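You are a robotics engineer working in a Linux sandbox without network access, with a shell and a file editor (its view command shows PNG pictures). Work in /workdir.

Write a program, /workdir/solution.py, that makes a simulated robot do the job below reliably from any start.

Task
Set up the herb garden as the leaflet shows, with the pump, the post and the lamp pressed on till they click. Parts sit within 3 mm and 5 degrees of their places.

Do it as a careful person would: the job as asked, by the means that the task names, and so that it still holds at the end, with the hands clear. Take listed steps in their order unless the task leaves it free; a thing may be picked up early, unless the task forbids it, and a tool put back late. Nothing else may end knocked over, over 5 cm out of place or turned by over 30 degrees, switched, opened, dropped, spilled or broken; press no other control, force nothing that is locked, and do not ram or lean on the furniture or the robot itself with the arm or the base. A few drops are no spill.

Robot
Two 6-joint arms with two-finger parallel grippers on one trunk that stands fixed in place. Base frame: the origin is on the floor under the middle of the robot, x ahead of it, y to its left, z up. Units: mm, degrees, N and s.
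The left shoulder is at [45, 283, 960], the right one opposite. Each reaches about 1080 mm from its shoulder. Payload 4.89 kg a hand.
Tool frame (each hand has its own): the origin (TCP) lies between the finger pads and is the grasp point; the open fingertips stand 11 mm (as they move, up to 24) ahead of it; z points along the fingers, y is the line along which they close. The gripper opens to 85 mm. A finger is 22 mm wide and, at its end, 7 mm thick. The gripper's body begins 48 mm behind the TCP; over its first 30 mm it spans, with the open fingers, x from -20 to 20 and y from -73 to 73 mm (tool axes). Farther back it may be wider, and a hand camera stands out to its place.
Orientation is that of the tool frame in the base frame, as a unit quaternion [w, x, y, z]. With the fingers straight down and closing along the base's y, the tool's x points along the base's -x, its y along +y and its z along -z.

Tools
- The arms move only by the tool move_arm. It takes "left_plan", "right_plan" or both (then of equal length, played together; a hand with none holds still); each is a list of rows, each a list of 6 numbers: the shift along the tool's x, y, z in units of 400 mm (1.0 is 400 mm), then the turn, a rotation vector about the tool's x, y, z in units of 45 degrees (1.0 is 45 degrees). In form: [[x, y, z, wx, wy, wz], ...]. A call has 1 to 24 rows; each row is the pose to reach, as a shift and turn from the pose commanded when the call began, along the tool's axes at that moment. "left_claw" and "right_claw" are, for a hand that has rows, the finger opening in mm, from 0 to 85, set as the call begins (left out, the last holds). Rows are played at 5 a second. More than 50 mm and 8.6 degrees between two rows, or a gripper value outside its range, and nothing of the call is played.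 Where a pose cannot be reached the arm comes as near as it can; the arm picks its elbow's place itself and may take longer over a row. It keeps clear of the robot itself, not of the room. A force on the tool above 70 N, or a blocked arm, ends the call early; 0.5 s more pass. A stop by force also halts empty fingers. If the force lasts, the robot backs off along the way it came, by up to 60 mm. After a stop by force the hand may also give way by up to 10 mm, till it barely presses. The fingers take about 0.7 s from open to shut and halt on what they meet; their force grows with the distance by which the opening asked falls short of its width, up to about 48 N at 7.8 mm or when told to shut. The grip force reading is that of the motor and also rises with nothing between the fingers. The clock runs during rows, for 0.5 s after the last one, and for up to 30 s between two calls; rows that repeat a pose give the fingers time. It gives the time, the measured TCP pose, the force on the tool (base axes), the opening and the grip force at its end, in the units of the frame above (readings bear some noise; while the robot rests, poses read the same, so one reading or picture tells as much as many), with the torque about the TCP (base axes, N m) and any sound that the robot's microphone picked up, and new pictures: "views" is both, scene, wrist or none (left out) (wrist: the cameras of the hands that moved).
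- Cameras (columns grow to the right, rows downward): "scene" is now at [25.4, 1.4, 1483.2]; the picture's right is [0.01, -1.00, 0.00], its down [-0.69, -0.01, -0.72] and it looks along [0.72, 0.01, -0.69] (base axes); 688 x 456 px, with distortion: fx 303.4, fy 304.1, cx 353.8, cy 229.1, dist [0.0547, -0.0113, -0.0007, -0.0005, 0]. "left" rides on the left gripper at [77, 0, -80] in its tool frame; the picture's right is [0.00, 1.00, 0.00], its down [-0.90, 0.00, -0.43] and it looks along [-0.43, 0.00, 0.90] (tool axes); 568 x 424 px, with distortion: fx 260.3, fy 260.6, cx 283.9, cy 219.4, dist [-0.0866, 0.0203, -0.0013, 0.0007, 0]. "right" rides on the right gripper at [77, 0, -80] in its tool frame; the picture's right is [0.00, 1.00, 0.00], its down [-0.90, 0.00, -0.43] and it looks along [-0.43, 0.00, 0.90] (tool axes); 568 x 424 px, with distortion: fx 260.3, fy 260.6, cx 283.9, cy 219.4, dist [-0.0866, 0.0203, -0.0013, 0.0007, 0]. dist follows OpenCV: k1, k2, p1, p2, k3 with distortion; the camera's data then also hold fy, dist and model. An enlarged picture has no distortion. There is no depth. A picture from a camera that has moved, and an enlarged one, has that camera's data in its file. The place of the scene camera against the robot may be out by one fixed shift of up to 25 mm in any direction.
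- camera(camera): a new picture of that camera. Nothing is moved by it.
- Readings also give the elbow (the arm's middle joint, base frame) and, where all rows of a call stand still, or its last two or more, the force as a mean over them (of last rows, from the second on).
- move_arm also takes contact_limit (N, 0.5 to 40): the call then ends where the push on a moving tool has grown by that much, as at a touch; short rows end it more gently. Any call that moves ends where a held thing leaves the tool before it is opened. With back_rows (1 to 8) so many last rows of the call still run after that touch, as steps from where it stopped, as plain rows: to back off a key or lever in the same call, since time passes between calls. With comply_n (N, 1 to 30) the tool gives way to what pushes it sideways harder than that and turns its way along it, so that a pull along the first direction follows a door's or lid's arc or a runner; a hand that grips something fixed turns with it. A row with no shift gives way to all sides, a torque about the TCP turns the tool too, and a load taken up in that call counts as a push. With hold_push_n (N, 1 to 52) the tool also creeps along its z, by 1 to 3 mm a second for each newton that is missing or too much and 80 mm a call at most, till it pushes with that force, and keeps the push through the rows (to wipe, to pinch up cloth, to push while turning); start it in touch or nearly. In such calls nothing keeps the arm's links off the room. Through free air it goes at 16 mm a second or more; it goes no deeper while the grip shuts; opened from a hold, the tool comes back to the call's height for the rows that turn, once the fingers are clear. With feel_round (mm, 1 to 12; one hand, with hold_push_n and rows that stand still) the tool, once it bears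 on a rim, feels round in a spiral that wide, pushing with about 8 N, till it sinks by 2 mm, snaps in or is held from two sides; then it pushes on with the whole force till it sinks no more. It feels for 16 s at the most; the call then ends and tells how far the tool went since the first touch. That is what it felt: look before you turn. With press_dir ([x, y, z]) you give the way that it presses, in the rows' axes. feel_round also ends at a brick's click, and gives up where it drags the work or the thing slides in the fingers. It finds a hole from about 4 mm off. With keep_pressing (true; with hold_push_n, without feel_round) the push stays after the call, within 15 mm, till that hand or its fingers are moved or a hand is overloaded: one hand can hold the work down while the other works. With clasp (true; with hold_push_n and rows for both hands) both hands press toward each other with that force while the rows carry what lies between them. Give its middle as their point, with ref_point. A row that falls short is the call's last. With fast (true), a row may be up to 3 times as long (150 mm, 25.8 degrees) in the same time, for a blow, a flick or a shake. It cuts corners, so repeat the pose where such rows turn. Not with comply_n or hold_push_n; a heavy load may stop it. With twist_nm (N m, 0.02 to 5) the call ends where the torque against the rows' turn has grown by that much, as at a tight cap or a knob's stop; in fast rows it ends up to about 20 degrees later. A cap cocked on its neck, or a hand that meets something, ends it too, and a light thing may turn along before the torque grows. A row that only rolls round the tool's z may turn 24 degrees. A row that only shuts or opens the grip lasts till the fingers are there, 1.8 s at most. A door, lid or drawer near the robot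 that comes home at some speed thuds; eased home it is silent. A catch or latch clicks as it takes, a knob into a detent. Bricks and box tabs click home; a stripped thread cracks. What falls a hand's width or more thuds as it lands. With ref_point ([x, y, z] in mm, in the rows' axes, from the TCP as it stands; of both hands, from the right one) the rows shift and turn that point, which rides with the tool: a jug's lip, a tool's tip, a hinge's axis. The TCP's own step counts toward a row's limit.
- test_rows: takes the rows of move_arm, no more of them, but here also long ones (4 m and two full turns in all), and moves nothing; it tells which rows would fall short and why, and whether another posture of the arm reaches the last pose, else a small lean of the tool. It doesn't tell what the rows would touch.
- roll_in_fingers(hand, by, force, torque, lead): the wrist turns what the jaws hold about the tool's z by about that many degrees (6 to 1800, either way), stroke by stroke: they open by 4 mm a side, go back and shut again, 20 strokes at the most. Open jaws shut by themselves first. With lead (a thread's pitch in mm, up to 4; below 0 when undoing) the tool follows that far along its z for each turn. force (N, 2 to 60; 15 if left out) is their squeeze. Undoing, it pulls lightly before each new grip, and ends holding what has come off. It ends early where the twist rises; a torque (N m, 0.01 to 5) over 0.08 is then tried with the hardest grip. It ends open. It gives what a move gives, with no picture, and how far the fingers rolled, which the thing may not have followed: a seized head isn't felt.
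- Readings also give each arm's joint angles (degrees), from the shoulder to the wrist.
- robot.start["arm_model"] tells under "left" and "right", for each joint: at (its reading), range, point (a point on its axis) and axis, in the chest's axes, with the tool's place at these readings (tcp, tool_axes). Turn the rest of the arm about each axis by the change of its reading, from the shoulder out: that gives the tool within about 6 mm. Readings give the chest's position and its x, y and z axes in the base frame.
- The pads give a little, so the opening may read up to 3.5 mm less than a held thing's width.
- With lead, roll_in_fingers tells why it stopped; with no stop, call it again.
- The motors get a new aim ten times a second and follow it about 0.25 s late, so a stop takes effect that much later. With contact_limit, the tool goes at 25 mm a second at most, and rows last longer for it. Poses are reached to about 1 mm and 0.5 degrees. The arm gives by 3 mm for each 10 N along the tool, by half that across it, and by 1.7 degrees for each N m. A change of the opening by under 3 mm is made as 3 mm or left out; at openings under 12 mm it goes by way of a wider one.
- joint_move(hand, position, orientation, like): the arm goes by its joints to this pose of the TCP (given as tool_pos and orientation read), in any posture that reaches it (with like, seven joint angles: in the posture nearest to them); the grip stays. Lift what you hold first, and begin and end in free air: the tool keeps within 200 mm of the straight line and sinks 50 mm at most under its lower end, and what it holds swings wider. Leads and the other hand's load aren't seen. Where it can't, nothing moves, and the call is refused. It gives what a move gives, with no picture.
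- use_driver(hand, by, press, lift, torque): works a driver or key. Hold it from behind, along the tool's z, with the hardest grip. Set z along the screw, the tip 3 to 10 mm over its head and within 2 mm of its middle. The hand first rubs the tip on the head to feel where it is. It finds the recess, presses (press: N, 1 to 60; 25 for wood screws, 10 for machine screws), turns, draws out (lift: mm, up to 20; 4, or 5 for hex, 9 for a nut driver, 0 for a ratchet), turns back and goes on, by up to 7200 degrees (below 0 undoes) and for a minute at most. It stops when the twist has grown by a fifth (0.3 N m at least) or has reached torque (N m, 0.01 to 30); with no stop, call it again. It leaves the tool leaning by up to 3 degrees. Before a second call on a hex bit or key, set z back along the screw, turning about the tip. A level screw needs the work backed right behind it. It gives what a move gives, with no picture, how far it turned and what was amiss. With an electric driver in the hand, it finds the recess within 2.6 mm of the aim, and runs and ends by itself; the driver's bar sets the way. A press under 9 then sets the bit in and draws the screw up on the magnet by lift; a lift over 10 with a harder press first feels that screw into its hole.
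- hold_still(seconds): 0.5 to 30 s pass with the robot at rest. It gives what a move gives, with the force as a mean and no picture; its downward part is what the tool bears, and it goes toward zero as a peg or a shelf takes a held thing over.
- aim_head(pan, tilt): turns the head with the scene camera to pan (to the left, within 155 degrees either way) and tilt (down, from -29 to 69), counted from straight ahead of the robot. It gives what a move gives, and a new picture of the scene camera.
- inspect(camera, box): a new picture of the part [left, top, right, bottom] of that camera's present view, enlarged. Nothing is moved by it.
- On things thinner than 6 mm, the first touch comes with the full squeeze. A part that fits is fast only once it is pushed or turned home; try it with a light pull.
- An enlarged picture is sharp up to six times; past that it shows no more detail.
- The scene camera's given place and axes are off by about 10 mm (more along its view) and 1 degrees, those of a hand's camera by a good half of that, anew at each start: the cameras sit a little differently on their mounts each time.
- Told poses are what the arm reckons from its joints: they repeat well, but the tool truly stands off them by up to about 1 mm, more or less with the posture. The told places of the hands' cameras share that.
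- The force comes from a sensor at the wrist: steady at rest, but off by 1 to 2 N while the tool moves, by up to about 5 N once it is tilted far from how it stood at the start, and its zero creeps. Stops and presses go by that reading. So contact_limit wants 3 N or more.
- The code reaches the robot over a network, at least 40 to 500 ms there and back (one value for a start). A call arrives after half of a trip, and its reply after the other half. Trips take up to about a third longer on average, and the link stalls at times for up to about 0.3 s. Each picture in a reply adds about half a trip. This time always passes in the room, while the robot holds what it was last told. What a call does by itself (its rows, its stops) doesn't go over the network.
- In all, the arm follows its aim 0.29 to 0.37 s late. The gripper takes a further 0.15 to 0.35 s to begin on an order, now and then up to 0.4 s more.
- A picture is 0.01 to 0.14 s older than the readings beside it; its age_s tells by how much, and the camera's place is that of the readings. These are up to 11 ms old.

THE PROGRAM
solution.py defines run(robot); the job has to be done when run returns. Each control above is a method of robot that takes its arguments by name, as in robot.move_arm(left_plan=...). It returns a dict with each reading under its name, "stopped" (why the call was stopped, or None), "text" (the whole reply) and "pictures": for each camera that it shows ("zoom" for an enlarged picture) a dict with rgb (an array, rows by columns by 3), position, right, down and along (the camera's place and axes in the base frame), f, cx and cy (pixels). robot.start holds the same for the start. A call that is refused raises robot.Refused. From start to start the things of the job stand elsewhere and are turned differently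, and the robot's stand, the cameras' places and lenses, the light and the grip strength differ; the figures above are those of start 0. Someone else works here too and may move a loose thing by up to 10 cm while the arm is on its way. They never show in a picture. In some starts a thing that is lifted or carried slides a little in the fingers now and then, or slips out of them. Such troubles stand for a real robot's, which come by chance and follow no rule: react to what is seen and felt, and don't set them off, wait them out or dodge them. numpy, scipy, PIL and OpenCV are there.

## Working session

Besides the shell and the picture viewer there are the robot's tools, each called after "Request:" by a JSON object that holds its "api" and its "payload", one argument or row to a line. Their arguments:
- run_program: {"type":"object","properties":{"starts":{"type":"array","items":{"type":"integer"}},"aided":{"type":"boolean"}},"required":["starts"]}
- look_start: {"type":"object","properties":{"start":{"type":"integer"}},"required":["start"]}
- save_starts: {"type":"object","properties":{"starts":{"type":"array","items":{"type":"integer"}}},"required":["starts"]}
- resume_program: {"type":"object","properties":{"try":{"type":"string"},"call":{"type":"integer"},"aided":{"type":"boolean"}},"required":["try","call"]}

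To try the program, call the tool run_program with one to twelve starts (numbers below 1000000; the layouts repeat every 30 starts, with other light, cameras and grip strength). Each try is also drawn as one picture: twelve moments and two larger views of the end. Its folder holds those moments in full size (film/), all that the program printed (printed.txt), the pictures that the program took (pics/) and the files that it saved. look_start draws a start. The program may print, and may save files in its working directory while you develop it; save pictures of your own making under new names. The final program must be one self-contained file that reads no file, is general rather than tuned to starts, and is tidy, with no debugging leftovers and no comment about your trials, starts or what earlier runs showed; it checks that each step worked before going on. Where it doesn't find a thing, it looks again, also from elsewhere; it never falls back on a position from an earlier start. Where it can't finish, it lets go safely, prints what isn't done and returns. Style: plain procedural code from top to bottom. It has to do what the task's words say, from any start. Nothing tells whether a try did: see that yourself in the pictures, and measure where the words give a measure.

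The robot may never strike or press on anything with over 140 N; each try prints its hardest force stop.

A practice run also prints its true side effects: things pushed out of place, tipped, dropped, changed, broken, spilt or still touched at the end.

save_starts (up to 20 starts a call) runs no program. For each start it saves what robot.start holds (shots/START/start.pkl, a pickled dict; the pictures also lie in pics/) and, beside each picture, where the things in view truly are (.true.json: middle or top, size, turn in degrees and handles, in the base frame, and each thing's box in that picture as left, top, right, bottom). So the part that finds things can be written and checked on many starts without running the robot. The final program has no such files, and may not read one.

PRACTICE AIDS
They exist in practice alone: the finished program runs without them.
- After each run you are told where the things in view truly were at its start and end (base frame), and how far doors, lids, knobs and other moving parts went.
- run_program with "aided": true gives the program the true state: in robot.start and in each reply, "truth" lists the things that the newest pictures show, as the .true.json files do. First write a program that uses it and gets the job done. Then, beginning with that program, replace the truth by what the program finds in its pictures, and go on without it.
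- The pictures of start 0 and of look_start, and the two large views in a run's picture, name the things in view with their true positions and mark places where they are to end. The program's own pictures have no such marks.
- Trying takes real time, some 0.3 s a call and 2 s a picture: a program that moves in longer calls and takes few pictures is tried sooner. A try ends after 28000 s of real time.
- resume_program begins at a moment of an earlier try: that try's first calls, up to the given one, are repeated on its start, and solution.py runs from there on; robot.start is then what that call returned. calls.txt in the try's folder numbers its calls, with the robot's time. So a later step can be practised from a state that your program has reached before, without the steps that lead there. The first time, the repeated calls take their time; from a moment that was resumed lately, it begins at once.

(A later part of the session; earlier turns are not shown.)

```bash
cd /workdir; cat src/f_hold.py; cat src/g_see.py
```

```text
# ---------------------------------------------------------------- choosing holds

SQUEEZE = {'green': 4, 'yellow': 4, 'plug': 5.5, 'dome': 2.2, 'cap': 6}     # all else is held with full force
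SLANTS = (0, 12, -12, 24, -24, 36, -36)
# Heights on a round part: of the fingertips in a hold from the top (and their rise with its slant), of holds from the side.
TIPS = {'green': (47.5, 4), 'yellow': (47.5, 4), 'plug': (48, 4), 'dome': (8, 6), 'cap': (16, 7), 'pump': (49, 4)}
WAISTS = {'green': (20, 52), 'yellow': (20, 52), 'plug': (22, 50), 'dome': (11, 18), 'cap': (0, 26), 'pump': (17, 56)}
# How far over its place a thing is lined up, and how far over it the hand arrives and takes a first look.
HOVER = {'green': 58, 'yellow': 58, 'plug': 63, 'dome': 20, 'cap': 20, 'pump': 22, 'deck': 22, 'post': 48, 'lamp': 28, 'tank': 12}
ARRIVAL = dict({kind: height + 20 for kind, height in HOVER.items()}, pump=90, post=63)


def round_pinches(kind, way):
    """Ways to pinch a round part: height on its axis, depth of the fingertips, width, slant, and roll of the jaws."""
    def width_at(*heights):
        return 2 * np.interp(heights, *np.transpose(PROFILE[kind])[::-1]).max()

    if way == 'top':
        tips, rise = TIPS[kind]
        return [(tips + rise * np.tan(np.radians(abs(s))), 0, width_at(tips + 5), s, 0) for s in SLANTS]
    if way == 'foot':
        return [(11 if kind == 'cap' else 14, 0, width_at(10), 180 + s, 0) for s in SLANTS]
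    radius, height = size_of(kind)
    rows = [(height / 2, min(radius - 4, 9), height, 90, roll) for roll in (90, -90)]
    for waist in WAISTS[kind]:
        for slant in range(42, 127, 12):
            lean = np.radians(abs(90 - slant))
            width = width_at(*np.linspace(waist - 11 - 20 * (slant > 90), waist + 10 + 20 * (slant < 70), 20))
            depth = min((width / 2 - 3 - 11 * np.sin(lean)) / np.cos(lean), 9)
            rows += [(waist, depth, width, sign * slant, 0) for sign in (1, -1)]
    return rows


@lru_cache(None)
def holds(kind, way='top'):
    """All holds on a thing from its top, side or foot: tool poses in its frame, widths, and how awkward they are."""
    if kind in PROFILE:
        rows = [((0, 0, height), depth, width, yaw, slant, roll)
                for height, depth, width, slant, roll in round_pinches(kind, way) for yaw in range(0, 360, 15)]
    elif way == 'side' and kind == 'post':
        rows = [((0, 0, z), depth - abs(s) / 6, width, yaw + flip, side + s, 0) for z in (110, 80, 135, 50)
                for depth, width, yaw in ((7, 12, 0), (3.5, 20, 90)) for flip in (0, 180) for s in SLANTS for side in (90, -90)]
    elif way == 'foot' and kind == 'lamp':
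        rows = [((x, 0, -6), 3 - abs(s) / 6, 49, flip, 180 + s, 0) for x in (-45, 45, -80, 80) for flip in (0, 180) for s in SLANTS]
    else:
        pinches = {'tank': [((0, 77.5, -15), 12, 31, 0)],
                   'deck': [((0, -26, 10), 6, 12, 90), ((0, -26, 10), 6, 38, 0)],
                   'post': [((0, 0, 188), 12, 12, 0), ((0, 0, 188), 12, 20, 90)],
                   'lamp': [((0, y, -8), 9, 32, 90) for y in (76, 52)]}[kind]
        rows = [(point, depth - abs(s) / 8, width, yaw + flip, s, 0) for point, depth, width, yaw in pinches
                for flip in (0, 180) for s in SLANTS if kind != 'post' or s > -20]     # the post's foot has to stay in view
    tools = np.array([pose(point) @ pointing_down(yaw, slant) @ shift(0, 0, depth - fingertip(width)) @ turn('z', roll)
                      for point, depth, width, yaw, slant, roll in rows])
    widths, slants = (np.array([row[k] for row in rows], float) for k in (2, 4))
    awkward = np.abs((slants + 45) % 90 - 45)
    if kind in PROFILE and way == 'side':       # it should allow passing the part on, or else standing it on the table
        balls = gripper_balls(widths[-1])
        stands = (tools[:, 2, :3] @ balls[:, :3].T + tools[:, 2, 3:] - balls[:, 3] - 5 * (balls[:, 3] > 10)).min(1) > 2
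        passes = np.repeat([passable(kind, *hold) for hold in zip(tools[::24], widths[::24])], 24)
        awkward = np.select([passes, stands & (np.abs(slants) < 75)], [.7 * awkward + 15 * (tools[:, 2, 0] > 0), 35], 80)
    if kind == 'lamp' and way != 'foot':
        awkward += 14 * (tools[:, 1, 0] < 0) + np.array([6 * (row[0][1] < 70) for row in rows])
    return tools, widths, awkward


def hands_apart(kind, giving, width):
    """For each hold from the top, the gap between that hand and one that holds the thing already."""
    tools, widths, _ = holds(kind)
    mine, theirs = np.vstack([gripper_balls(width), gripper_balls(width + 14)]), gripper_balls(widths[0] + 14)
    return np.array([(norm(apply(hold, theirs[:, :3])[:, None] - apply(giving, mine[:, :3]), axis=2) - theirs[:, 3:] - mine[:, 3]).min()
                     for hold in tools])


def passable(kind, giving, width):
    """Whether a hold leaves the top of a thing free for the other hand."""
    if kind not in PROFILE:
        return kind == 'post' or (kind == 'lamp' and giving[2, 2] > 0)
    low = apply(giving, (0, 0, fingertip(width) - 6))[2] < size_of(kind)[1] / 2 - 3
    return low and hands_apart(kind, giving, width)[holds(kind)[2] < 20].max() > 5


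def symmetries(kind):
    """The turns of a thing about its own axis that make no difference."""
    return np.array([turn('z', yaw) for yaw in range(0, 360, 15 if kind in PROFILE else 180 if kind == 'post' else 360)])


def raised(poses, height):
    lifted = np.array(poses)
    lifted[..., 2, 3] += height
    return lifted


def backed(poses, distance):
    """Tool poses drawn back from a hold: as nearly upward as the jaws allow."""
    jaws = poses[..., :3, 1]
    result = np.array(poses)
    result[..., :3, 3] += distance * unit(UP - jaws * jaws[..., 2:])
    return result


def room_at(hand, poses, width, spread, solids, floor=0):
    """Clearance, up to 8 mm, of a hand on its way down to each pose; -50 where it cannot get there."""
    room = np.where(reachable(hand, poses, 4) & reachable(hand, backed(poses, 65), 0), 8., -50)
    for distance, grip in [(0, width), (0, width + spread)] + [(d, width + spread) for d in (6, 20, 40, 65)]:
        live = room > -12
        if live.any():
            gap = clearance(hand, backed(poses[live], max(distance, floor)), gripper_balls(grip), solids)
            room[live] = np.minimum(room[live], gap + (6 + 4 * np.minimum(gap, 0)) * (distance + floor == 0))
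    return room


def view_of(target, poses, solids):
    """How clear, up to 15 mm, the camera's line of sight to a target is from each tool pose."""
    eyes = (poses @ DRAWN_MOUNT)[:, :3, 3]
    return gaps(target + unit(eyes - target)[:, None] * np.arange(30, 150, 8)[:, None], solids).min(1).clip(0, 15)


def least_strain(hand, kind, places, tools, awkward):
    """For each place of a thing, the awkwardness of the easiest of some holds that reaches it."""
    options = (symmetries(kind)[:, None] @ tools).reshape(-1, 4, 4)
    poses = (raised(places, ARRIVAL[kind] + 5)[:, None] @ options).reshape(-1, 4, 4)
    possible = reachable(hand, poses, 8, 165).reshape(len(places), -1)
    return np.where(possible, np.resize(awkward, len(options)), 99).min(1)


def placeable(hand, kind, place, tools, widths):
    """For each hold, the clearance with which the hand can best put the thing in its place."""
    if kind in PROFILE and len(tools) > 24:
        return np.repeat(placeable(hand, kind, place, tools[::24], widths[::24]), 24)
    return np.array([placings(hand, kind, place, hold, width)[1].max() for hold, width in zip(tools, widths)])


def placings(hand, kind, place, hold, width):
    """The tool poses that put a held thing in its place, and the clearance of each."""
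    poses = place @ symmetries(kind) @ hold
    room = room_at(hand, poses, width, 8, obstacles(known(kind, fitted=False)), 12)
    return poses, np.where(reachable(hand, raised(poses, ARRIVAL[kind]), 3), room, -50)


def way_up(T):
    return 'top' if T[2, 2] > .8 else 'foot' if T[2, 2] < -.8 else 'side'


def hold_options(hand, thing, place=None):
    """Holds on a thing where it lies, with their widths, finger spreads and merits."""
    kind, T, way = thing['kind'], thing['pose'], way_up(thing['pose'])
    tools, widths, awkward = holds(kind, way)
    poses = T @ tools
    lean = angle_between(poses[:, :3, 2], -UP)
    merit = -.003 * np.abs(wrist_spin(hand, poses))
    if kind in PROFILE and way == 'side':
        merit -= .1 * awkward + .03 * lean + .06 * np.abs(angle_between(poses[:, :3, 1], UP) - 90) + 100 * (lean > 57)
    else:
        merit -= .1 * np.maximum(awkward, lean) + 100 * (lean > 42) + 1.5 * (tools[:, 2, 0] > 0) * (way == 'side')
    if place is not None and way == 'top':      # a round part can be set down and taken anew
        merit += np.clip(placeable(hand, kind, place, tools, widths) - 5, -4 if kind in PROFILE else -99, 0) * 2
    for missed in NOW['missed']:
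        merit -= 5 * (np.abs(poses - missed)[:, :3] / (.3, .3, .3, 12) < 1).all((1, 2))
    solids, rooms = obstacles([thing]), np.full((2, len(tools)), -50.)
    merit += .1 * (view_of(middle_of(kind, T), backed(poses, 55), solids) - 15) * (kind in PROFILE)
    for width in set(widths):
        rows = (widths == width) & (merit > -60)
        for k, spread in enumerate((16, 8)):
            rooms[k, rows] = room_at(hand, poses[rows], width, spread, solids) - 2 * k if rows.any() else 0
    rooms += 1.5 * np.minimum(rooms - 3, 0)
    return tools, widths, np.array([16, 8])[rooms.argmax(0)], merit + rooms.max(0)


def fitness(kind, room, slant):
    """How well a hold serves for putting a thing in its place, by the room it leaves there and its slant; 0 at best."""
    return 2 * np.minimum(room - 5, 0) - .5 * np.maximum(slant - (12 if kind == 'pump' else 24), 0)


def well_held(hand, place):
    """Whether the hold on a round part is about as good for fitting it as any."""
    load = HELD[hand]
    kind = load['kind']
    tools, widths, slants = holds(kind)
    room = placings(hand, kind, place, inv(load['pose']), load['width'])[1].max()
    best = fitness(kind, placeable('right', kind, place, tools, widths), slants).max()
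    return fitness(kind, room, angle_between(load['pose'][:3, 2], -UP)) > best - 4


def free_spots(hand, kind):
    """Bare patches of the table, and for parts wider than its holes of the rack, with their merits."""
    front = where('corner')[0, 3]
    spots = grid(np.arange(45, 400, 10) + front, range(-520, 521, 10), [TABLE + 20])
    space = gaps(spots, obstacles()[1:])
    if kind in ('dome', 'pump'):
        inside = (TOPS['rack'][:2] - np.abs(apply(inv(where('rack')), spots)[:, :2])).min(1)
        spots[inside > 0, 2] += LEVEL['rack'] - TABLE
        space = np.where(inside > 0, np.minimum(gaps(spots, obstacles(known('rack'))[1:]), 1.5 * inside), space)
    spare = np.min([arm_model(side, spots + 120 * UP, np.tile(-UP, (len(spots), 1)))[1] for side in (hand, 'right')], 0)
    merit = .15 * np.minimum(space, 70) + .05 * np.minimum(spots[:, 0] - front, 130) + .1 * np.minimum(spare - 20, 0)
    merit -= .01 * norm(spots - tool(hand)[:3, 3], axis=1) + 100 * (space < size_of(kind)[0] + 14)
    for _ in range(14):
        best = merit.argmax()
        yield spots[best] - 20 * UP, merit[best]
        merit[norm(spots - spots[best], axis=1) < 50] = -200


def resting_place(hand):
    """The tool pose that rests a held round part where it can best be taken anew: on its foot, if the hold allows."""
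    load = HELD[hand]
    kind, width, solids, best = load['kind'], load['width'], obstacles(), (-np.inf,)
    for spot, merit in free_spots(hand, kind):
        for group, penalty in zip(attitudes_of(kind, spot[2]), (0, 6, 6)):
            poses = (shift(*spot[:2], 0) @ np.array(group)[:, None] @ symmetries(kind) @ inv(load['pose'])).reshape(-1, 4, 4)
            lean = angle_between(poses[:, :3, 2], -UP)
            poses = poses[lean < lean.min() + .1]
            spins = wrist_spin(hand, np.vstack([poses, [tool(hand)]]))
            totals = merit - penalty - .03 * lean.min() - .004 * np.abs(spins[:-1] - spins[-1]) - 200 * (lean.min() > 76)
            totals += 3 * (room_at(hand, poses, width, 10, solids) - 7).clip(max=0) - 50 * ~reachable(hand, raised(poses, 100), 10, 160)
            for k in np.argsort(-totals)[:1 if len(group) == 1 else 8]:
                if totals[k] > best[0]:
                    anew = hold_options('right', {'kind': kind, 'pose': poses[k] @ load['pose']})[3].max()
                    best = max(best, (totals[k] + 2 * min(anew - 7, 0), poses[k]), key=lambda option: option[0])
    return best[1]

# ---------------------------------------------------------------- keeping track of the things

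COUNT = {'pump': 1, 'cap': 1, 'green': 3, 'yellow': 2, 'plug': 5, 'dome': 5}
AREA = {'right': ((570, -620), (1100, 60)), 'left': ((570, -60), (1100, 620)), 'middle': ((620, -200), (1050, 280))}


def calibrate(hand):
    """Find the camera's place on the hand against the bright table, and return that picture."""
    for x, y, lean in ((660, 130, -14), (720, 250, -14), (760, 330, -5)):
        travel(hand, shift(x, y * SIDE[hand], 1040) @ pointing_down(0, lean), 85)
        picture = snap(hand, apply(tool(hand), (0, 0, -5)), 150, fingers=True)
        if match_fingers(picture) > .8:
            return blanked(picture, finger_bodies(tool(hand), 85))
    raise RuntimeError('the %s camera does not show its fingers clearly' % hand)


def overview(hand):
    """Pictures of a hand's half of the table; the last one looks toward the leaflet."""
    if hand == 'right':
        middle, views = (810, -255, 750), [(0, 12, 470), (65, 5, 460), (0, -6, 430), (-65, 5, 460)]
    else:
        middle, views = (800, 370, 750), [(0, 12, 450), (60, 5, 430), (-60, 5, 430)]
    pictures = []
    for target, yaw, lean, distance in [(middle, *view) for view in views] + [((980, 40, 830), -20 * SIDE[hand], 35, 520)]:
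        travel(hand, aimed(target, distance, pointing_down(yaw, lean)), 85)
        pictures.append(snap(hand, target, 1.45 * distance))
    return pictures


def adjust_camera(pictures, things):
    """Refine a camera's place on its hand, together with some flat things, till all pictures agree on them."""
    hand, slack = pictures[0]['hand'], np.r_[[.4] * 3 + [1.] * 3, np.tile(LEVELLED, len(things))]
    total = 0 * slack
    for reach in (6, 5, 4, 3, 2, 1.5):
        parts = []
        for p in pictures:
            for k, thing in enumerate(things):
                T, outline = thing['pose'], outline_of(thing['kind'])
                own, offsets, weights = edge_equations(p, T, outline(apply(inv(T), camera(p)[:3, 3])), reach)
                shared = edge_equations(p, p['tool'], moved(outline, inv(p['tool']) @ T)(MOUNT[hand][:3, 3]), reach)[0]
                parts.append((np.c_[shared, np.kron(np.eye(len(things))[k], own)], offsets, .3 * weights))
        step = robust_step(*(np.concatenate(column) for column in zip(*parts)), slack, total, reach)
        total += step
        MOUNT[hand] = inv(motion(step[:6])) @ MOUNT[hand]
        for thing, own in zip(things, step[6:].reshape(-1, 6)):
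            thing['pose'] = thing['pose'] @ motion(own)


def within(point, low, high):
    return (point[:2] > low).all() and (point[:2] < high).all()


def list_parts(pictures, kind, low, high):
    """Renew the list of loose round parts of a kind in an area."""
    forget([thing for thing in known(kind, fitted=False) if within(middle_of(kind, thing['pose']), low, high)])
    missing = COUNT[kind] - len(known(kind))
    found = find_round(pictures, kind, low, high, max(missing, 1))
    plain = [{'kind': kind, 'pose': T} for T, score in found if score > .6]
    if len(plain) < missing:
        T, score = find_perched([without(p, plain + known(kind)) for p in pictures], kind, low, high)
        found.append((T, score - .08))
    for T, score in sorted(found, key=lambda fit: -fit[1]):
        others = [box for thing in known(*PROFILE) for box in solids_of(thing['kind'], thing['pose'])]
        if score > .5 and len(known(kind)) < COUNT[kind] and gaps(middle_of(kind, T)[None], others)[0] > 2:
            note(kind, T)


def find_large(pictures, kind, low, high, least=0):
    """Renew the pose of a thing that is not round; it counts as lost unless more than a least share of its edges shows."""
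    if kind in BLOCKS:
        T, score = (find_lamp if kind == 'lamp' else find_post)(pictures, low, high)
    else:
        levels = [LEVEL[kind]] + [LEVEL['tank'] + 8] * (kind == 'deck' and least > 0)
        T, score = max((find_flat(pictures, kind, low, high, level) for level in levels), key=lambda fit: fit[1])
    forget(known(kind))
    if score > least:
        note(kind, T, kind == 'tank')


def survey():
    note('corner', shift(600, -550, TABLE))
    near, views = {}, {}
    for hand in ('right', 'left'):
        park(OTHER[hand])
        near[hand], views[hand] = calibrate(hand), overview(hand)
        learn_colours(views[hand])
    right, left = views['right'], views['left']
    where('corner')[:] = find_corner(right + [near['right']])
    find_large(right + left, 'tank', *AREA['middle'])
    find_large(right, 'rack', (650, -430), (950, -130))
    find_large(left, 'card', (650, 200), (950, 560))
    find_large(left, 'deck', (600, 150), (950, 560))
    adjust_camera([near['left']] + left, known('deck', 'card', 'tank'))
    adjust_camera([near['right']] + right, known('rack', 'tank'))
    where('tank')[:] = best_fit(right + left, 'tank', [where('tank')], LEVELLED, CLOSE[2:])[0]
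    find_large(left, 'lamp', (720, 150), (1080, 580))
    note('leaflet', find_leaflet([right[-1], left[-1]], (900, -250), (1300, 350))[0])
    note('post', where('rack') @ HOLDER)
    right = [without(p, known('tank', 'leaflet', 'post')) for p in right]
    for kind in COUNT:
        list_parts(right, kind, *AREA['right'])


def make_way(hand):
    """Park the other hand, so that this one has the table to itself."""
    if norm(tool(OTHER[hand])[:3, 3] - rest_of(OTHER[hand])[:3, 3]) > 20:
        park(OTHER[hand])


def look_around(hand, spot):
    """Pictures of what lies around a spot, and the area that they cover."""
    make_way(hand)
    pictures = look(hand, np.r_[spot[:2], 770], 330, 520, 3)
    return [without(p, known('leaflet') + known('post', *PROFILE, fitted=True)) for p in pictures], spot[:2] - 160, spot[:2] + 160


def lookouts(hand, spot):
    """Pictures and their areas: around a spot, around the garden, then of the whole table from afar and from near."""
    yield look_around(hand, spot)
    yield look_around(hand, where('tank')[:3, 3])
    for side in (hand, OTHER[hand]):
        make_way(side)
        yield [without(p, known('tank', 'leaflet')) for p in overview(side)], *AREA[side]
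    for spot in grid((700, 940), (-420, -140, 140, 420)):
        yield look_around('left' if spot[1] > 0 else 'right', spot)


def search(hand, kind, spot):
    """Look for the loose things of a kind, till all of them are accounted for."""
    for pictures, low, high in lookouts(hand, spot):
        follow_rack(pictures, low, high)
        if kind in PROFILE:
            list_parts([without(p, known('post')) for p in pictures], kind, low, high)
        else:
            find_large(pictures, kind, low, high, .5)
        if len(known(kind)) == COUNT.get(kind, 1):
            return


def follow_rack(pictures, low, high):
    """If the rack has been moved within an area, take that over for it and for all that stood on it."""
    rack = where('rack')
    if not within(rack[:, 3], low, high):
        return
    T, score = find_flat(pictures, 'rack', rack[:2, 3] - 110, rack[:2, 3] + 110)
    if score > .4 and sum(difference(T, rack)) > 4 and best_fit(pictures, 'rack', [rack], (1, 1, 1, .1, .1, .3))[1] < score - .15:
        change = T @ inv(rack)
        for thing in known('rack', 'post', *PROFILE, fitted=False):
            if (np.abs(apply(inv(rack), thing['pose'][:3, 3])[:2]) < TOPS['rack'][:2]).all():
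                thing['pose'] = change @ thing['pose']


def fit_loose(pictures, thing):
    """Fit the pose of a loose thing to close pictures, also end for end; tells whether it is clearly there."""
    kind, T = thing['kind'], thing['pose']
    if kind in PROFILE:
        pictures = [unhidden(p, thing) for p in pictures]
        middle = pose(middle_of(kind, T))
        starts = [T, T @ shift(0, 0, size_of(kind)[1]) @ turn('x', 180)]
        if way_up(T) == 'side':
            starts.append(middle @ turn('z', 180) @ inv(middle) @ T)
        fits = [settle(pictures, kind, start, CLOSE) for start in starts]
        T = max(fits, key=lambda U: belief(pictures, kind, U) + .03 * (U is fits[0]))
        clear = belief(pictures, kind, T) > .41 or support(pictures, T, outline_of(kind)) > .62
        clear = clear and norm(middle_of(kind, T) - middle[:3, 3]) < 8
    else:
        slack = {'deck': LYING, 'lamp': TUMBLED, 'post': (4, 4, 1, .5, .5, 4) if T[2, 2] > .99 else (6, 6, 4, 2, 2, 6)}[kind]
        T, score = best_fit(pictures, kind, [T], slack, CLOSE)
        clear = score > .45
    if clear:
        thing['pose'] = T
    return clear


def move_garden(name, T):
    change = T @ inv(where(name))
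    for thing in known(fitted=True):
        thing['pose'] = change @ thing['pose']


def garden_outline(name):
    """The edges of the tank or the deck, with those of the baskets, plugs and cap that sit in it."""
    parts = [(t['kind'], inv(where(name)) @ t['pose']) for t in known('green', 'yellow', 'plug', 'cap', fitted=True)]
    solids = [box for part in parts for box in solids_of(*part)]

    def rows_from(eye):
        tops = [moved(outline_of(kind), T)(eye) for kind, T in parts]
        rows = np.vstack([flat_outline(name, eye)] + [top[top[:, 2] > 1] for top in tops])
        return rows[gaps(sight_lines(rows, eye)[:, :16], solids).min(1) > -.3]
    return rows_from


def fit_garden(pictures):
    """Fit the garden's pose to pictures of it; tells whether it is clearly there."""
    name = 'deck' if known('deck', fitted=True) else 'tank'
    outline, old = garden_outline(name), where(name)
    clear = [without(p, known('post')) for p in pictures]
    fits = [refine(clear, old, outline, (slack, slack, 1, .1, .1, slack), CLOSE[k:]) for slack, k in ((1, 2), (FREE, 0))]
    score, T = max(((support(clear, T, outline) - .01 * sum(difference(T, old)), T) for T in fits), key=lambda fit: fit[0])
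    if score > .45:
        move_garden(name, T)
        if known('post', fitted=True):
            where('post')[:] = refine(pictures, where('post'), outline_of('post'), (.5, .5, .5, .3, .3, .2), CLOSE[2:])
    return score > .45


def fit_seat(picture, kind):
    """Correct the tank's place by the part of it that is to take a held thing; tells whether that is there."""
    feature = {'pump': 'seat', 'deck': 'tank', 'post': 'socket'}[kind]
    T, score = best_fit([picture], feature, [where('tank')], (.7, .7, .03, .01, .01, .01), CLOSE[1:])
    if score > .4 and kind != 'deck':
        where('tank')[:] = T
    return score > .25


def measure_garden(hand):
    """Take a good look at the garden with the hand that is to work on it, and find it anew if it has been moved."""
    make_way(hand)
    name = 'deck' if known('deck', fitted=True) else 'tank'
    posts = len(known('post', fitted=True))
    for distance in (300, 380, 450):
        centre = where(name)[:3, 3]
        pictures = look(hand, apply(where(name), posts * np.array([0, 50, 80])), distance, 1.4 * distance, 2 + posts)
        if fit_garden(pictures):
            return
        T, score = find_flat(pictures, name, centre[:2] - 160, centre[:2] + 160, centre[2])
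        if score > .45:
            move_garden(name, T)
    print('The tank is not to be seen clearly; going by where it last stood.')


def fit_load(picture, trust=.1):
    """Check the pose of a held thing in the fingers, and change it where another fits better by more than trust."""
    load = HELD[picture['hand']]
    kind = load['kind']
    pads = picture['tool'] @ shift(0, 0, fingertip(load['width']) - 7)
    held = inv(pads) @ picture['tool'] @ load['pose']
    outline = moved(outline_of(kind), held)
    picture = coarser(picture, (pads @ held)[:3, 3], 1.5 if kind in PROFILE else 2.5)

    def fitted(start, slack, reaches):
        T = refine([picture], pads @ start, outline, slack, reaches)
        score = support([picture], T, outline)
        if kind in PROFILE:
            score = (2 * score + contrast([picture], kind, T @ held)) / 3
        return score - .007 * sum(difference(pads, T)), T

    score, T = fitted(np.eye(4), (.5, .3, .3, .2, .4, .2) if kind in PROFILE else (1, .5, .4, .5, 1, 1), (4, 3, 2, 1.5))
    slides, slack = grid((-3, 0, 3), (0, 5), range(-10, 11, 5)), (2, .2, 2, .2, 3, .2)
    if kind == 'dome':      # its tilt does not show
        slides, slack = slides[slides[:, 2] == 0], (2, .2, 2, .2, .3, .2)
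    if kind == 'post':
        slides, slack = grid([0], range(-9, 10, 3), range(-16, 17, 2)), (1.5, .3, 1.5, .4, 2, .5)
    slid = [fitted(shift(x, 0, z) @ turn('y', pitch), slack, CLOSE[2:]) for x, z, pitch in slides]
    score, T = max([(score + trust, T)] + slid, key=lambda fit: fit[0])
    if score > .35:
        load['pose'] = inv(picture['tool']) @ T @ held
    return score
```

```bash
cd /workdir; cat src/a_base.py; cat src/d_things.py
```

```text
"""Set up the herb garden in the leaflet's order: pump, deck, baskets, plugs, domes, cap, post, lamp.

Lengths are in mm and angles in degrees. A pose is a 4 x 4 matrix in the base frame.
"""
from functools import lru_cache

import cv2
import numpy as np
from numpy.linalg import inv, norm
from scipy import ndimage
from scipy.spatial.transform import Rotation

SIDE = {'left': 1, 'right': -1}
OTHER = {'left': 'right', 'right': 'left'}
UP = np.array([0., 0., 1.])
TABLE = 730.

NOW = {}        # the robot and its latest readings
MOUNT = {}      # hand -> pose of its camera in its tool frame
WOOD = {}       # hand -> the table's colour in its camera
THINGS = []     # what stands on the table: kind, pose, and whether it is fitted to the garden
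HELD = {}       # hand -> what it holds: kind, pose in the tool frame, width, and where it came from


# ---------------------------------------------------------------- geometry

def pose(point, axes=np.eye(3)):
    T = np.eye(4)
    T[:3, :3], T[:3, 3] = axes, point
    return T


def shift(x, y, z):
    return pose((x, y, z))


def turn(axis, angle):
    return pose(0, Rotation.from_euler(axis, angle, degrees=True).as_matrix())


def flat(point, yaw):
    return pose(point) @ turn('z', yaw)


def apply(T, points):
    return np.asarray(points, float) @ T[:3, :3].T + T[:3, 3]


def unit(v):
    return v / (norm(v, axis=-1, keepdims=True) + 1e-12)


def angle_between(a, b):
    return np.degrees(np.arccos(np.clip((unit(a) * unit(b)).sum(-1), -1, 1)))


def yaw_of(T):
    return np.degrees(np.arctan2(T[1, 0], T[0, 0]))


def difference(A, B):
    """Distance and angle between two poses."""
    return norm(A[:3, 3] - B[:3, 3]), np.degrees(Rotation.from_matrix(A[:3, :3].T @ B[:3, :3]).magnitude())


def grid(*axes):
    return np.stack(np.meshgrid(*axes, indexing='ij'), -1).reshape(-1, len(axes)).astype(float)


def pointing_down(yaw, lean=0):
    """Tool orientation with the fingers down; with yaw 0 a positive lean points them ahead."""
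    return turn('z', yaw) @ turn('y', 180 - lean)


def solid(T, centre, half, radius=0):
    """An obstacle: a box in the frame T, grown by radius in x and y."""
    return inv(T @ pose(centre)), np.array(half, float), radius


def gaps(points, solids):
    """Distance from each point to the nearest solid."""
    best = np.full(points.shape[:-1], 500.)
    for T, half, radius in solids:
        x, y, z = np.moveaxis(np.abs(apply(T, points)) - half, -1, 0)
        side = np.hypot(np.maximum(x, 0), np.maximum(y, 0)) + np.minimum(np.maximum(x, y), 0) - radius
        best = np.minimum(best, np.hypot(np.maximum(side, 0), np.maximum(z, 0)) + np.minimum(np.maximum(side, z), 0))
    return best


CLUTTER = solid(np.eye(4), (0, 0, TABLE), (3000, 3000, 85))     # the layer in which loose parts may stand


# ---------------------------------------------------------------- arm and gripper model

def fingertip(opening):
    """How far the fingertips stand ahead of the TCP."""
    return np.sqrt(57.5 ** 2 - (opening / 2 - 5.5) ** 2) - 33


def gripper_balls(opening):
    tip, y = fingertip(opening), opening / 2
    finger = [(x, y + dy, tip - 2, 2) for x in (-8.5, -3, 3, 8.5) for dy in (2, 5)]
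    finger += [(x, y + 3.5, tip - dz, 3.5) for x in (-7.5, 7.5) for dz in (9, 17, 27)]
    finger += [(x, y + 9.5, tip - dz, 4) for x in (-4, 4) for dz in (16, 25, 34)]
    finger += [(x, y + 14, tip - 50, 13) for x in (-5, 5)] + [(0, y / 2 + 38, tip - 70, 19), (0, 40, -72, 25)]
    balls = np.array(finger)
    body = [(0, 0, -72, 28), (0, 0, -105, 44), (0, 0, -145, 46), (80, 0, -92, 34), (55, 0, -115, 25), (-48, 0, -92, 28)]
    return np.vstack([balls, balls * [1, -1, 1, 1], body])


def arm_model(hand, points, fingers):
    """For TCP points and finger directions: wrist axis, how far the arm could stretch yet, and link centres."""
    side = SIDE[hand]
    base = np.array([60., 420. * side, 960.])
    wrist = points - 242 * fingers
    d = wrist - base
    swing = np.arctan2(d[:, 1], d[:, 0]) + side * np.arcsin(np.minimum(134 / norm(d[:, :2], axis=1), 1))
    ahead = np.c_[np.cos(swing), np.sin(swing), 0 * swing]
    across = np.cross(UP, ahead)
    axis = unit(np.cross(fingers, across))
    cuff = wrist - 100 * axis + side * 134 * across
    length = norm(cuff - base, axis=1)
    rise = np.arctan2(cuff[:, 2] - base[2], ((cuff - base) * ahead).sum(1))
    rise += np.arccos(np.clip((425 ** 2 + length ** 2 - 392 ** 2) / (850 * length), -1, 1))
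    elbow = base + 425 * (np.cos(rise)[:, None] * ahead + np.sin(rise)[:, None] * UP)
    links = [wrist + 50 * fingers, wrist, wrist - 50 * axis, wrist - 100 * axis, cuff - side * 67 * across]
    links += [cuff + k * (elbow - cuff) for k in (0, .15, .3, .5, .75, 1)]
    spare = np.minimum(805 - length, length - 250)
    spare = np.minimum(spare, 500 * (.88 - np.abs((fingers * across).sum(1))))
    return axis, spare, np.stack(links, 1)


def wrist_spin(hand, poses):
    axis = arm_model(hand, poses[:, :3, 3], poses[:, :3, 2])[0]
    return np.degrees(np.arctan2(-(axis * poses[:, :3, 1]).sum(1), -(axis * poses[:, :3, 0]).sum(1)))


def spun(hand, points, fingers, spins):
    """Tool poses from TCP points, finger directions and angles of the last joint."""
    back = -arm_model(hand, points, fingers)[0]
    angle = np.radians(spins)[:, None]
    x = np.cos(angle) * back - np.sin(angle) * np.cross(fingers, back)
    poses = np.tile(np.eye(4), (len(points), 1, 1))
    poses[:, :3] = np.stack([x, np.cross(fingers, x), fingers, points], 2)
    return poses


def reachable(hand, poses, reserve=0, spin_limit=168):
    spare = arm_model(hand, poses[:, :3, 3], poses[:, :3, 2])[1]
    return (spare >= reserve) & (np.abs(wrist_spin(hand, poses)) <= spin_limit)


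def clearance(hand, poses, balls, solids):
    """Least distance of the balls (tool frame) and of the arm from the solids, for each tool pose."""
    points = np.einsum('nij,kj->nki', poses[:, :3, :3], balls[:, :3]) + poses[:, None, :3, 3]
    links = arm_model(hand, poses[:, :3, 3], poses[:, :3, 2])[2]
    radii = np.r_[balls[:, 3], np.full(links.shape[1], 60)]
    return (gaps(np.concatenate([points, links], 1), solids) - radii).min(1)


# ---------------------------------------------------------------- motion

def act(control, **arguments):
    reply = getattr(NOW['robot'], control)(**arguments)
    NOW.update(reply)
    if reply.get('heard'):
        NOW['sounds'].append(str(reply['heard']))
    return reply


def tool(hand):
    w, x, y, z = NOW[hand + '_orientation']
    return pose(NOW[hand + '_tool_pos'], Rotation.from_quat([x, y, z, w]).as_matrix())


def opening(hand):
    return float(np.clip(NOW[hand + '_opening'], 0, 85))


def gripping(hand, width):
    """Whether the fingers press on something of about a width."""
    return abs(opening(hand) - width) < 6.5 and NOW[hand + '_gripper_force'] > .9


def check_grip(hand):
    if hand in HELD and not gripping(hand, HELD[hand]['width']):
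        raise RuntimeError('the %s has slipped out of the %s hand' % (HELD[hand]['kind'], hand))


def rows_of(steps):
    return np.c_[steps[:, :3, 3] / 400, Rotation.from_matrix(steps[:, :3, :3]).as_rotvec(degrees=True) / 45].tolist()


def play(hand, poses, grip=None, **options):
    """Move through closely spaced poses. Returns why it stopped early, or None."""
    if grip is not None:
        options[hand + '_claw'] = float(np.clip(grip, 0, 85))
    for k in range(0, len(poses), 24):
        rows = rows_of(inv(tool(hand)) @ np.array(poses[k:k + 24]))
        stopped = act('move_arm', **{hand + '_plan': rows}, **options)['stopped']
        check_grip(hand)
        if stopped:
            return stopped
    return None


def slide(hand, goal, step=25, **options):
    """Move in a straight line."""
    start = tool(hand)
    distance, angle = difference(start, goal)
    count = int(max(distance / step, angle / 6)) + 1
    spin = Rotation.from_matrix(start[:3, :3].T @ goal[:3, :3]).as_rotvec()
    poses = [pose(start[:3, 3] + k * (goal - start)[:3, 3], start[:3, :3] @ Rotation.from_rotvec(k * spin).as_matrix())
             for k in np.arange(1, count + 1) / count]
    return play(hand, poses + [goal], **options)


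def set_grip(hand, width):
    if act('move_arm', **{hand + '_plan': [[0] * 6] * 3, hand + '_claw': float(np.clip(width, 0, 85))})['stopped']:
        act('hold_still', seconds=.8)


def path_through(hand, stops):
    """Rows between stops (point, finger direction, wrist spin), so that the wrist never passes its end."""
    poses = []
    for first, second in zip(stops, stops[1:]):
        if np.abs(first - second).max() < 1e-6:
            continue
        fine = first + np.linspace(0, 1, 41)[:, None] * (second - first)
        T = spun(hand, fine[:, :3], unit(fine[:, 3:6]), fine[:, 6])
        turns = np.degrees(Rotation.from_matrix(np.swapaxes(T[:-1, :3, :3], 1, 2) @ T[1:, :3, :3]).magnitude())
        effort = np.r_[0, np.cumsum(np.maximum(norm(np.diff(fine[:, :3], axis=0), axis=1) / 38, turns / 7.5))]
        share = np.interp(np.linspace(0, effort[-1], int(effort[-1]) + 2)[1:], effort, np.linspace(0, 1, 41))
        rows = first + np.r_[share, 1][:, None] * (second - first)
        poses.extend(spun(hand, rows[:, :3], unit(rows[:, 3:6]), rows[:, 6]))
    return np.array(poses)


def withdrawn(hand, stop, height, pull):
    """A stop raised to height and drawn toward the shoulder, by pull or as far as reach demands."""
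    inward = unit(np.array([60, 420 * SIDE[hand], stop[2]]) - stop[:3])
    points = stop[:3] + max(height - stop[2], 0) * UP + np.arange(pull, 500, 10)[:, None] * inward
    spare = arm_model(hand, points, np.tile(stop[3:6], (len(points), 1)))[1]
    return np.r_[points[np.argmax(spare >= 0)], stop[3:]]


def detours(hand, first, last):
    """Lists of stops between two stops, the low and short ones first."""
    yield [first, last]
    level = max(first[2], last[2])
    sideways = np.r_[unit(np.cross(UP, last[:3] - first[:3])), 0, 0, 0, 0]
    ways = [(0, 0), (0, 90), (0, -90), (120, 0), (250, 0)]
    for rise, pull, swerve in sorted([(rise, *way) for rise in (0, 30, 60, 90, 130, 180, 240, 320) for way in ways],
                                     key=lambda way: (1 + 2 * (hand in HELD)) * way[0] + .8 * way[1] + .6 * abs(way[2])):
        up, down = (withdrawn(hand, stop, level + rise, pull) for stop in (first, last))
        yield [first, up] + [up + k * (down - up) + swerve * sideways for k in (.25, .75) if swerve] + [down, last]
    for steps in np.random.default_rng(0).uniform((-120, -120, 20), (120, 120, 220), (150, 2, 3)):
        yield [first] + [stop + np.r_[step, 0, 0, 0, 0] for stop, step in zip((first, last), steps)] + [last]


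def route(hand, goal, width):
    """A clear path to goal; with a load it keeps over the table."""
    ends = np.array([tool(hand), goal])
    first, last = np.c_[ends[:, :3, 3], ends[:, :3, 2], wrist_spin(hand, ends)]
    balls = np.vstack([gripper_balls(width), gripper_balls(opening(hand)), load_balls(hand)])
    hazards = [(solids, clearance(hand, ends, balls, solids)) for solids in (surroundings(hand), [CLUTTER])]
    best, best_path = -np.inf, None
    for stops in detours(hand, first, last):
        path = path_through(hand, stops)
        away = path[:, None, :3, 3] - ends[:, :3, 3]
        growth = .2 * np.abs(away[..., 2]) + .4 * norm(away[..., :2], axis=2)
        margin = min((clearance(hand, path, balls, solids) - (room + growth).min(1).clip(max=25)).min() for solids, room in hazards)
        margin -= 100 * (~reachable(hand, path, -6, 175)).any()
        margin -= 4 * (hand in HELD and path[:, 0, 3].min() < min(*ends[:, 0, 3], where('corner')[0, 3] + 110) - 5)
        if margin > best:
            best, best_path = margin, path
        if best > -2:
            break
    if best < -23:
        raise RuntimeError('the %s hand finds no clear way' % hand)
    return best_path


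def travel(hand, goal, grip=None):
    """Go to a pose through free air."""
    for _ in range(4):
        distance, angle = difference(tool(hand), goal)
        if distance < 12 and angle < 3:
            if distance > 1.5 or angle > .6 or grip is not None:
                slide(hand, goal, grip=grip)
            return
        stopped = play(hand, route(hand, goal, opening(hand) if grip is None else grip), grip)
        if stopped and 'left the tool' not in stopped:
            raise RuntimeError('the %s hand was stopped on its way' % hand)
        grip = None
    raise RuntimeError('the %s hand does not get to where it should be' % hand)


def rest_of(hand):
    return shift(490, 340 * SIDE[hand], 1090) @ pointing_down(0)


def park(hand):
    travel(hand, rest_of(hand))


# ---------------------------------------------------------------- the things
# Tank, deck and lamp share their axes when assembled: x along the tank, y toward the socket.
# Their origins lie in the middle of the rim, of the plate's top and of the lamp bar's top.
# A round part and the post have their origin in the middle of the foot.

LEVEL = {'tank': 824.2, 'deck': 754.5, 'rack': 748.2, 'card': 735.}
SOCKET = np.array([0., 80., 0.])
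HOLDER = shift(0, 90, -13)      # the post in the rack
OVERTURNED = shift(0, 0, -12) @ turn('y', 180)      # the lamp upside down, with its bar where it was
HOLES = [(-85, 24), (0, 24), (85, 24), (-42.5, -26), (42.5, -26)]
FILL_HOLE = (103, -30)
PLACE = {'pump': (-100.3, -27.4, -81.8), 'deck': (0, 0, 4.5), 'post': (0, 80, -34.2), 'lamp': (0, 0, 180.3)}    # in the tank
SUNK = {'green': 48, 'yellow': 48, 'plug': 44, 'dome': 0, 'cap': 12}                                  # below the deck's top
BASKET = [(9.7, 0), (13.5, 48), (17, 48), (17, 57.5)]
PROFILE = {'green': BASKET, 'yellow': BASKET,
           'plug': [(6.3, 0), (7.75, 1.8), (10.3, 44), (10.3, 64)],
           'dome': [(20, 0), (19.6, 23), (18.6, 27.5), (16.7, 31), (13, 33.5), (8, 35)],
           'cap': [(7.4, 0), (9.4, 3), (9.8, 12), (15, 12), (15, 14), (12.5, 14.5), (12.5, 27.5)],
           'pump': [(17, 0), (17, 39.5), (14, 41), (14, 66), (12, 68)]}
MARKS = {'green': [(12, 58)], 'yellow': [(12, 58)], 'plug': [], 'dome': [(18.6, 0)], 'cap': [], 'pump': [(17, 27), (12, 68)]}
BLOCKS = {'lamp': [((0, 0, -6), (119.5, 24.5, 5.5)), ((0, 58, -8), (15.6, 33.5, 6.5)), ((0, 80, -24.2), (16, 12, 9.7))],
          'post': [((0, 0, 190), (10, 6, 10)), ((0, 0, 107.5), (10, 6, 72.5)), ((0, 0, 18.25), (10, 6, 16.75))]}
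SOCKET_TOP = np.vstack([frame(SOCKET, 10.2, 6.2, 0, 2), line((-18, 93, 0), (18, 93, 0), 3)]
                       + [line((x, 68, 0), (x, 93, 0), 3) for x in (-18, 18)])
FLAT = {'tank': np.vstack([frame((0, 0, 0), 135, 65, 15), frame((0, 0, 0), 132, 62, 12), SOCKET_TOP]),
        'socket': SOCKET_TOP, 'seat': ring(PLACE['pump'], 20, 56),
        'deck': np.vstack([frame((0, 0, 0), 135, 65, 15, 8), ring(FILL_HOLE + (0,), 10.2)] + [ring(h + (0,), 13.75) for h in HOLES]),
        'rack': np.vstack([frame((0, 0, 0), 140, 125, 0, 8), ring((-108, 90, 0), 10.3, 12)]
                          + [ring((x, y, 0), r, 8) for x in range(-108, 109, 54) for y, r in ((-95, 12), (-40, 9))]),
        'card': frame((0, 0, 0), 145, 145, 0, 8)}
# Boxes (centre, half sides, corner radius) that the hands keep clear of.
BULK = {'tank': [((0, y, -47), (135, 1.5, 47)) for y in (-63.5, 63.5)] + [((x, 0, -47), (1.5, 65, 47)) for x in (-133.5, 133.5)]
        + [((0, 79, -47), (18, 14, 47)), ((0, 0, -90), (135, 65, 4))],
        'deck': [((0, 0, -6), (120, 50, 6), 15), ((0, -26, 8.7), (6, 19, 8.7))],
        'rack': [((0, 0, -9), (140, 125, 9)), ((0, 90, 11), (17, 13, 11)), ((100, 90, 5), (0, 0, 5), 6)],
        'card': [((0, 0, -2), (145, 145, 2))],
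        'leaflet': [((148, 0, -30), (152, 214, 34))],
        'corner': [((0, -1020, 0), (3000, 1000, 3000))], **BLOCKS}
# Tops on which a small part may come to rest: half sides and height.
TOPS = {'rack': (140, 125, 0), 'card': (145, 145, 0), 'tank': (132, 62, -88), 'deck': (135, 65, 0)}


def size_of(kind):
    """Largest radius and height of a round part."""
    return np.max(PROFILE[kind], 0)


def middle_of(kind, T):
    """The point by which a thing is looked at."""
    return apply(T, (0, 0, size_of(kind)[1] / 2 if kind in PROFILE else 170 * (kind == 'post')))


def sight_lines(rows, eye):
    return rows[:, None, :3] + unit(eye - rows[:, :3])[:, None] * np.r_[1, 2:70:2.][:, None]


def round_outline(kind, eye):
    """The edges of a round part that show from an eye in its own frame."""
    radii, heights = np.transpose(PROFILE[kind])
    corners = np.vstack([(0, 0), PROFILE[kind], (0, heights[-1])])
    normals = unit(np.diff(corners, axis=0))[:, ::-1] * [1, -1]
    across = ring(0, 1, 28)[:, :3] @ eye
    facing = normals[:, :1] * (across - corners[:-1, :1]) + normals[:, 1:] * (eye[2] - corners[:-1, 1:]) > 0
    rows = [ring((0, 0, z), r, 28) for r, z in MARKS[kind]]
    for k, (r, z) in enumerate(PROFILE[kind]):
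        sharp = normals[k, 0] * normals[k + 1, 1] - normals[k, 1] * normals[k + 1, 0] > .9
        rows.append(ring((0, 0, z), r, 28)[(facing[k] != facing[k + 1]) | (sharp & facing[k])])
        cosine = (r - normals[k + 1, 1] * (eye[2] - z) / max(normals[k + 1, 0], 1e-6)) / (norm(eye[:2]) + 1e-6)
        if abs(cosine) < 1 and k + 1 < len(radii) and heights[k + 1] > z + 2:
            for angle in np.arctan2(eye[1], eye[0]) + np.arccos(cosine) * np.array([1, -1]):
                ends = [(a * np.cos(angle), a * np.sin(angle), b) for a, b in corners[k + 1:k + 3]]
                rows.append(line(*ends, 3))
    rows = np.vstack(rows)
    rays = sight_lines(rows, eye)
    return rows[(norm(rays[..., :2], axis=2) > np.interp(rays[..., 2], heights, radii, 0, 0) - .3).all(1)]


def block_outline(kind, eye):
    """The edges of a thing made of boxes that show from an eye in its own frame."""
    rows = []
    for centre, half in BLOCKS[kind]:
        for axis in range(3):
            for signs in grid((-1, 1), (-1, 1)):
                rows.append(line(*(centre + np.insert(signs, axis, end) * half for end in (-1, 1)), min(half[axis] / 4, 4)))
    rows = np.vstack(rows)
    solids = [solid(np.eye(4), *block) for block in BLOCKS[kind]]
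    return rows[gaps(sight_lines(rows, eye), solids).min(1) > -.1]


def flat_outline(kind, eye):
    """The edges of a top; for the tank also the pump's seat, for the deck also the plate's lower edges."""
    rows = FLAT[kind]
    if kind in ('tank', 'seat'):
        seat = FLAT['seat']
        at_rim = seat[:, :3] + (eye - seat[:, :3]) * (seat[:, 2:3] / (seat[:, 2:3] - eye[2]))
        seat = seat[(np.abs(at_rim[:, :2]) < (130, 60)).all(1)]
        return seat if kind == 'seat' else np.vstack([rows, seat])
    if kind == 'deck':
        border = frame((0, 0, -4), 135, 65, 15, 8)
        outward = border[:, :2] - np.clip(border[:, :2], (-120, -50), (120, 50))
        return np.vstack([rows, border[(unit(outward) * (eye - border[:, :3])[:, :2]).sum(1) > .2 * eye[2]]])
    return rows


def outline_of(kind):
    shape = flat_outline if kind in FLAT else round_outline if kind in PROFILE else block_outline
    return lambda eye: shape(kind, eye)


def moved(outline, T):
    """An outline as it appears in a frame in which the thing has the pose T."""
    def rows_from(eye):
        rows = outline(apply(inv(T), eye))
        return np.c_[apply(T, rows[:, :3]), rows[:, 3:] @ T[:3, :3].T]
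    return rows_from


def bodies_of(kind, T):
    """Convex bodies, as arrays of points, that cover a thing."""
    if kind in PROFILE:
        return [apply(T, np.vstack([ring((0, 0, z), r, 16)[:, :3] for r, z in PROFILE[kind]]))]
    return [apply(T, box[0] + grid(*[(-1, 1)] * 3) * np.add(box[1], [*box[2:] * 2, 0, 0, 0][:3])) for box in BULK[kind]]


def solids_of(kind, T):
    if kind in PROFILE:
        radius, height = size_of(kind)
        return [solid(T, (0, 0, height / 2), (0, 0, height / 2), radius)]
    return [solid(T, *box) for box in BULK[kind]]


def balls_of(kind, T):
    """Balls (x, y, z, radius) that fill out a thing."""
    if kind in PROFILE:
        radius, height = size_of(kind)
        points = np.vstack([ring((0, 0, z), radius - 4, 8)[:, :3] for z in np.linspace(4, height - 4, 4)])
    else:
        reaches = [np.maximum(np.add(box[1], [*box[2:] * 2, 0, 0, 0][:3]) - 4, 0) for box in BULK[kind]]
        points = np.vstack([box[0] + grid(*[np.linspace(-r, r, int(r / 22 + 1.9)) for r in reach])
                            for box, reach in zip(BULK[kind], reaches)])
    return np.c_[apply(T, points), np.full(len(points), 4)]


def load_balls(hand):
    return balls_of(HELD[hand]['kind'], HELD[hand]['pose']) if hand in HELD else np.empty((0, 4))


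def known(*kinds, fitted=None):
    return [thing for thing in THINGS if (thing['kind'] in kinds or not kinds) and fitted in (None, thing['fitted'])]


def where(kind):
    return known(kind)[0]['pose']


def forget(things):
    THINGS[:] = [thing for thing in THINGS if not any(thing is other for other in things)]


def note(kind, T, fitted=False):
    THINGS.append({'kind': kind, 'pose': T, 'fitted': fitted})
    return THINGS[-1]


def obstacles(but=()):
    """What the hands have to keep clear of, but for some things; the table comes first."""
    solids = [solid(np.eye(4), (0, 0, TABLE - 50), (3000, 3000, 50 if known('rack') else 260))]
    return solids + [box for thing in THINGS if not any(thing is other for other in but)
                     for box in solids_of(thing['kind'], thing['pose'])]


def surroundings(hand):
    """The obstacles and the other hand."""
    return obstacles() + [solid(tool(OTHER[hand]), (20, 0, -125), (50, 30, 135), 45)]
```

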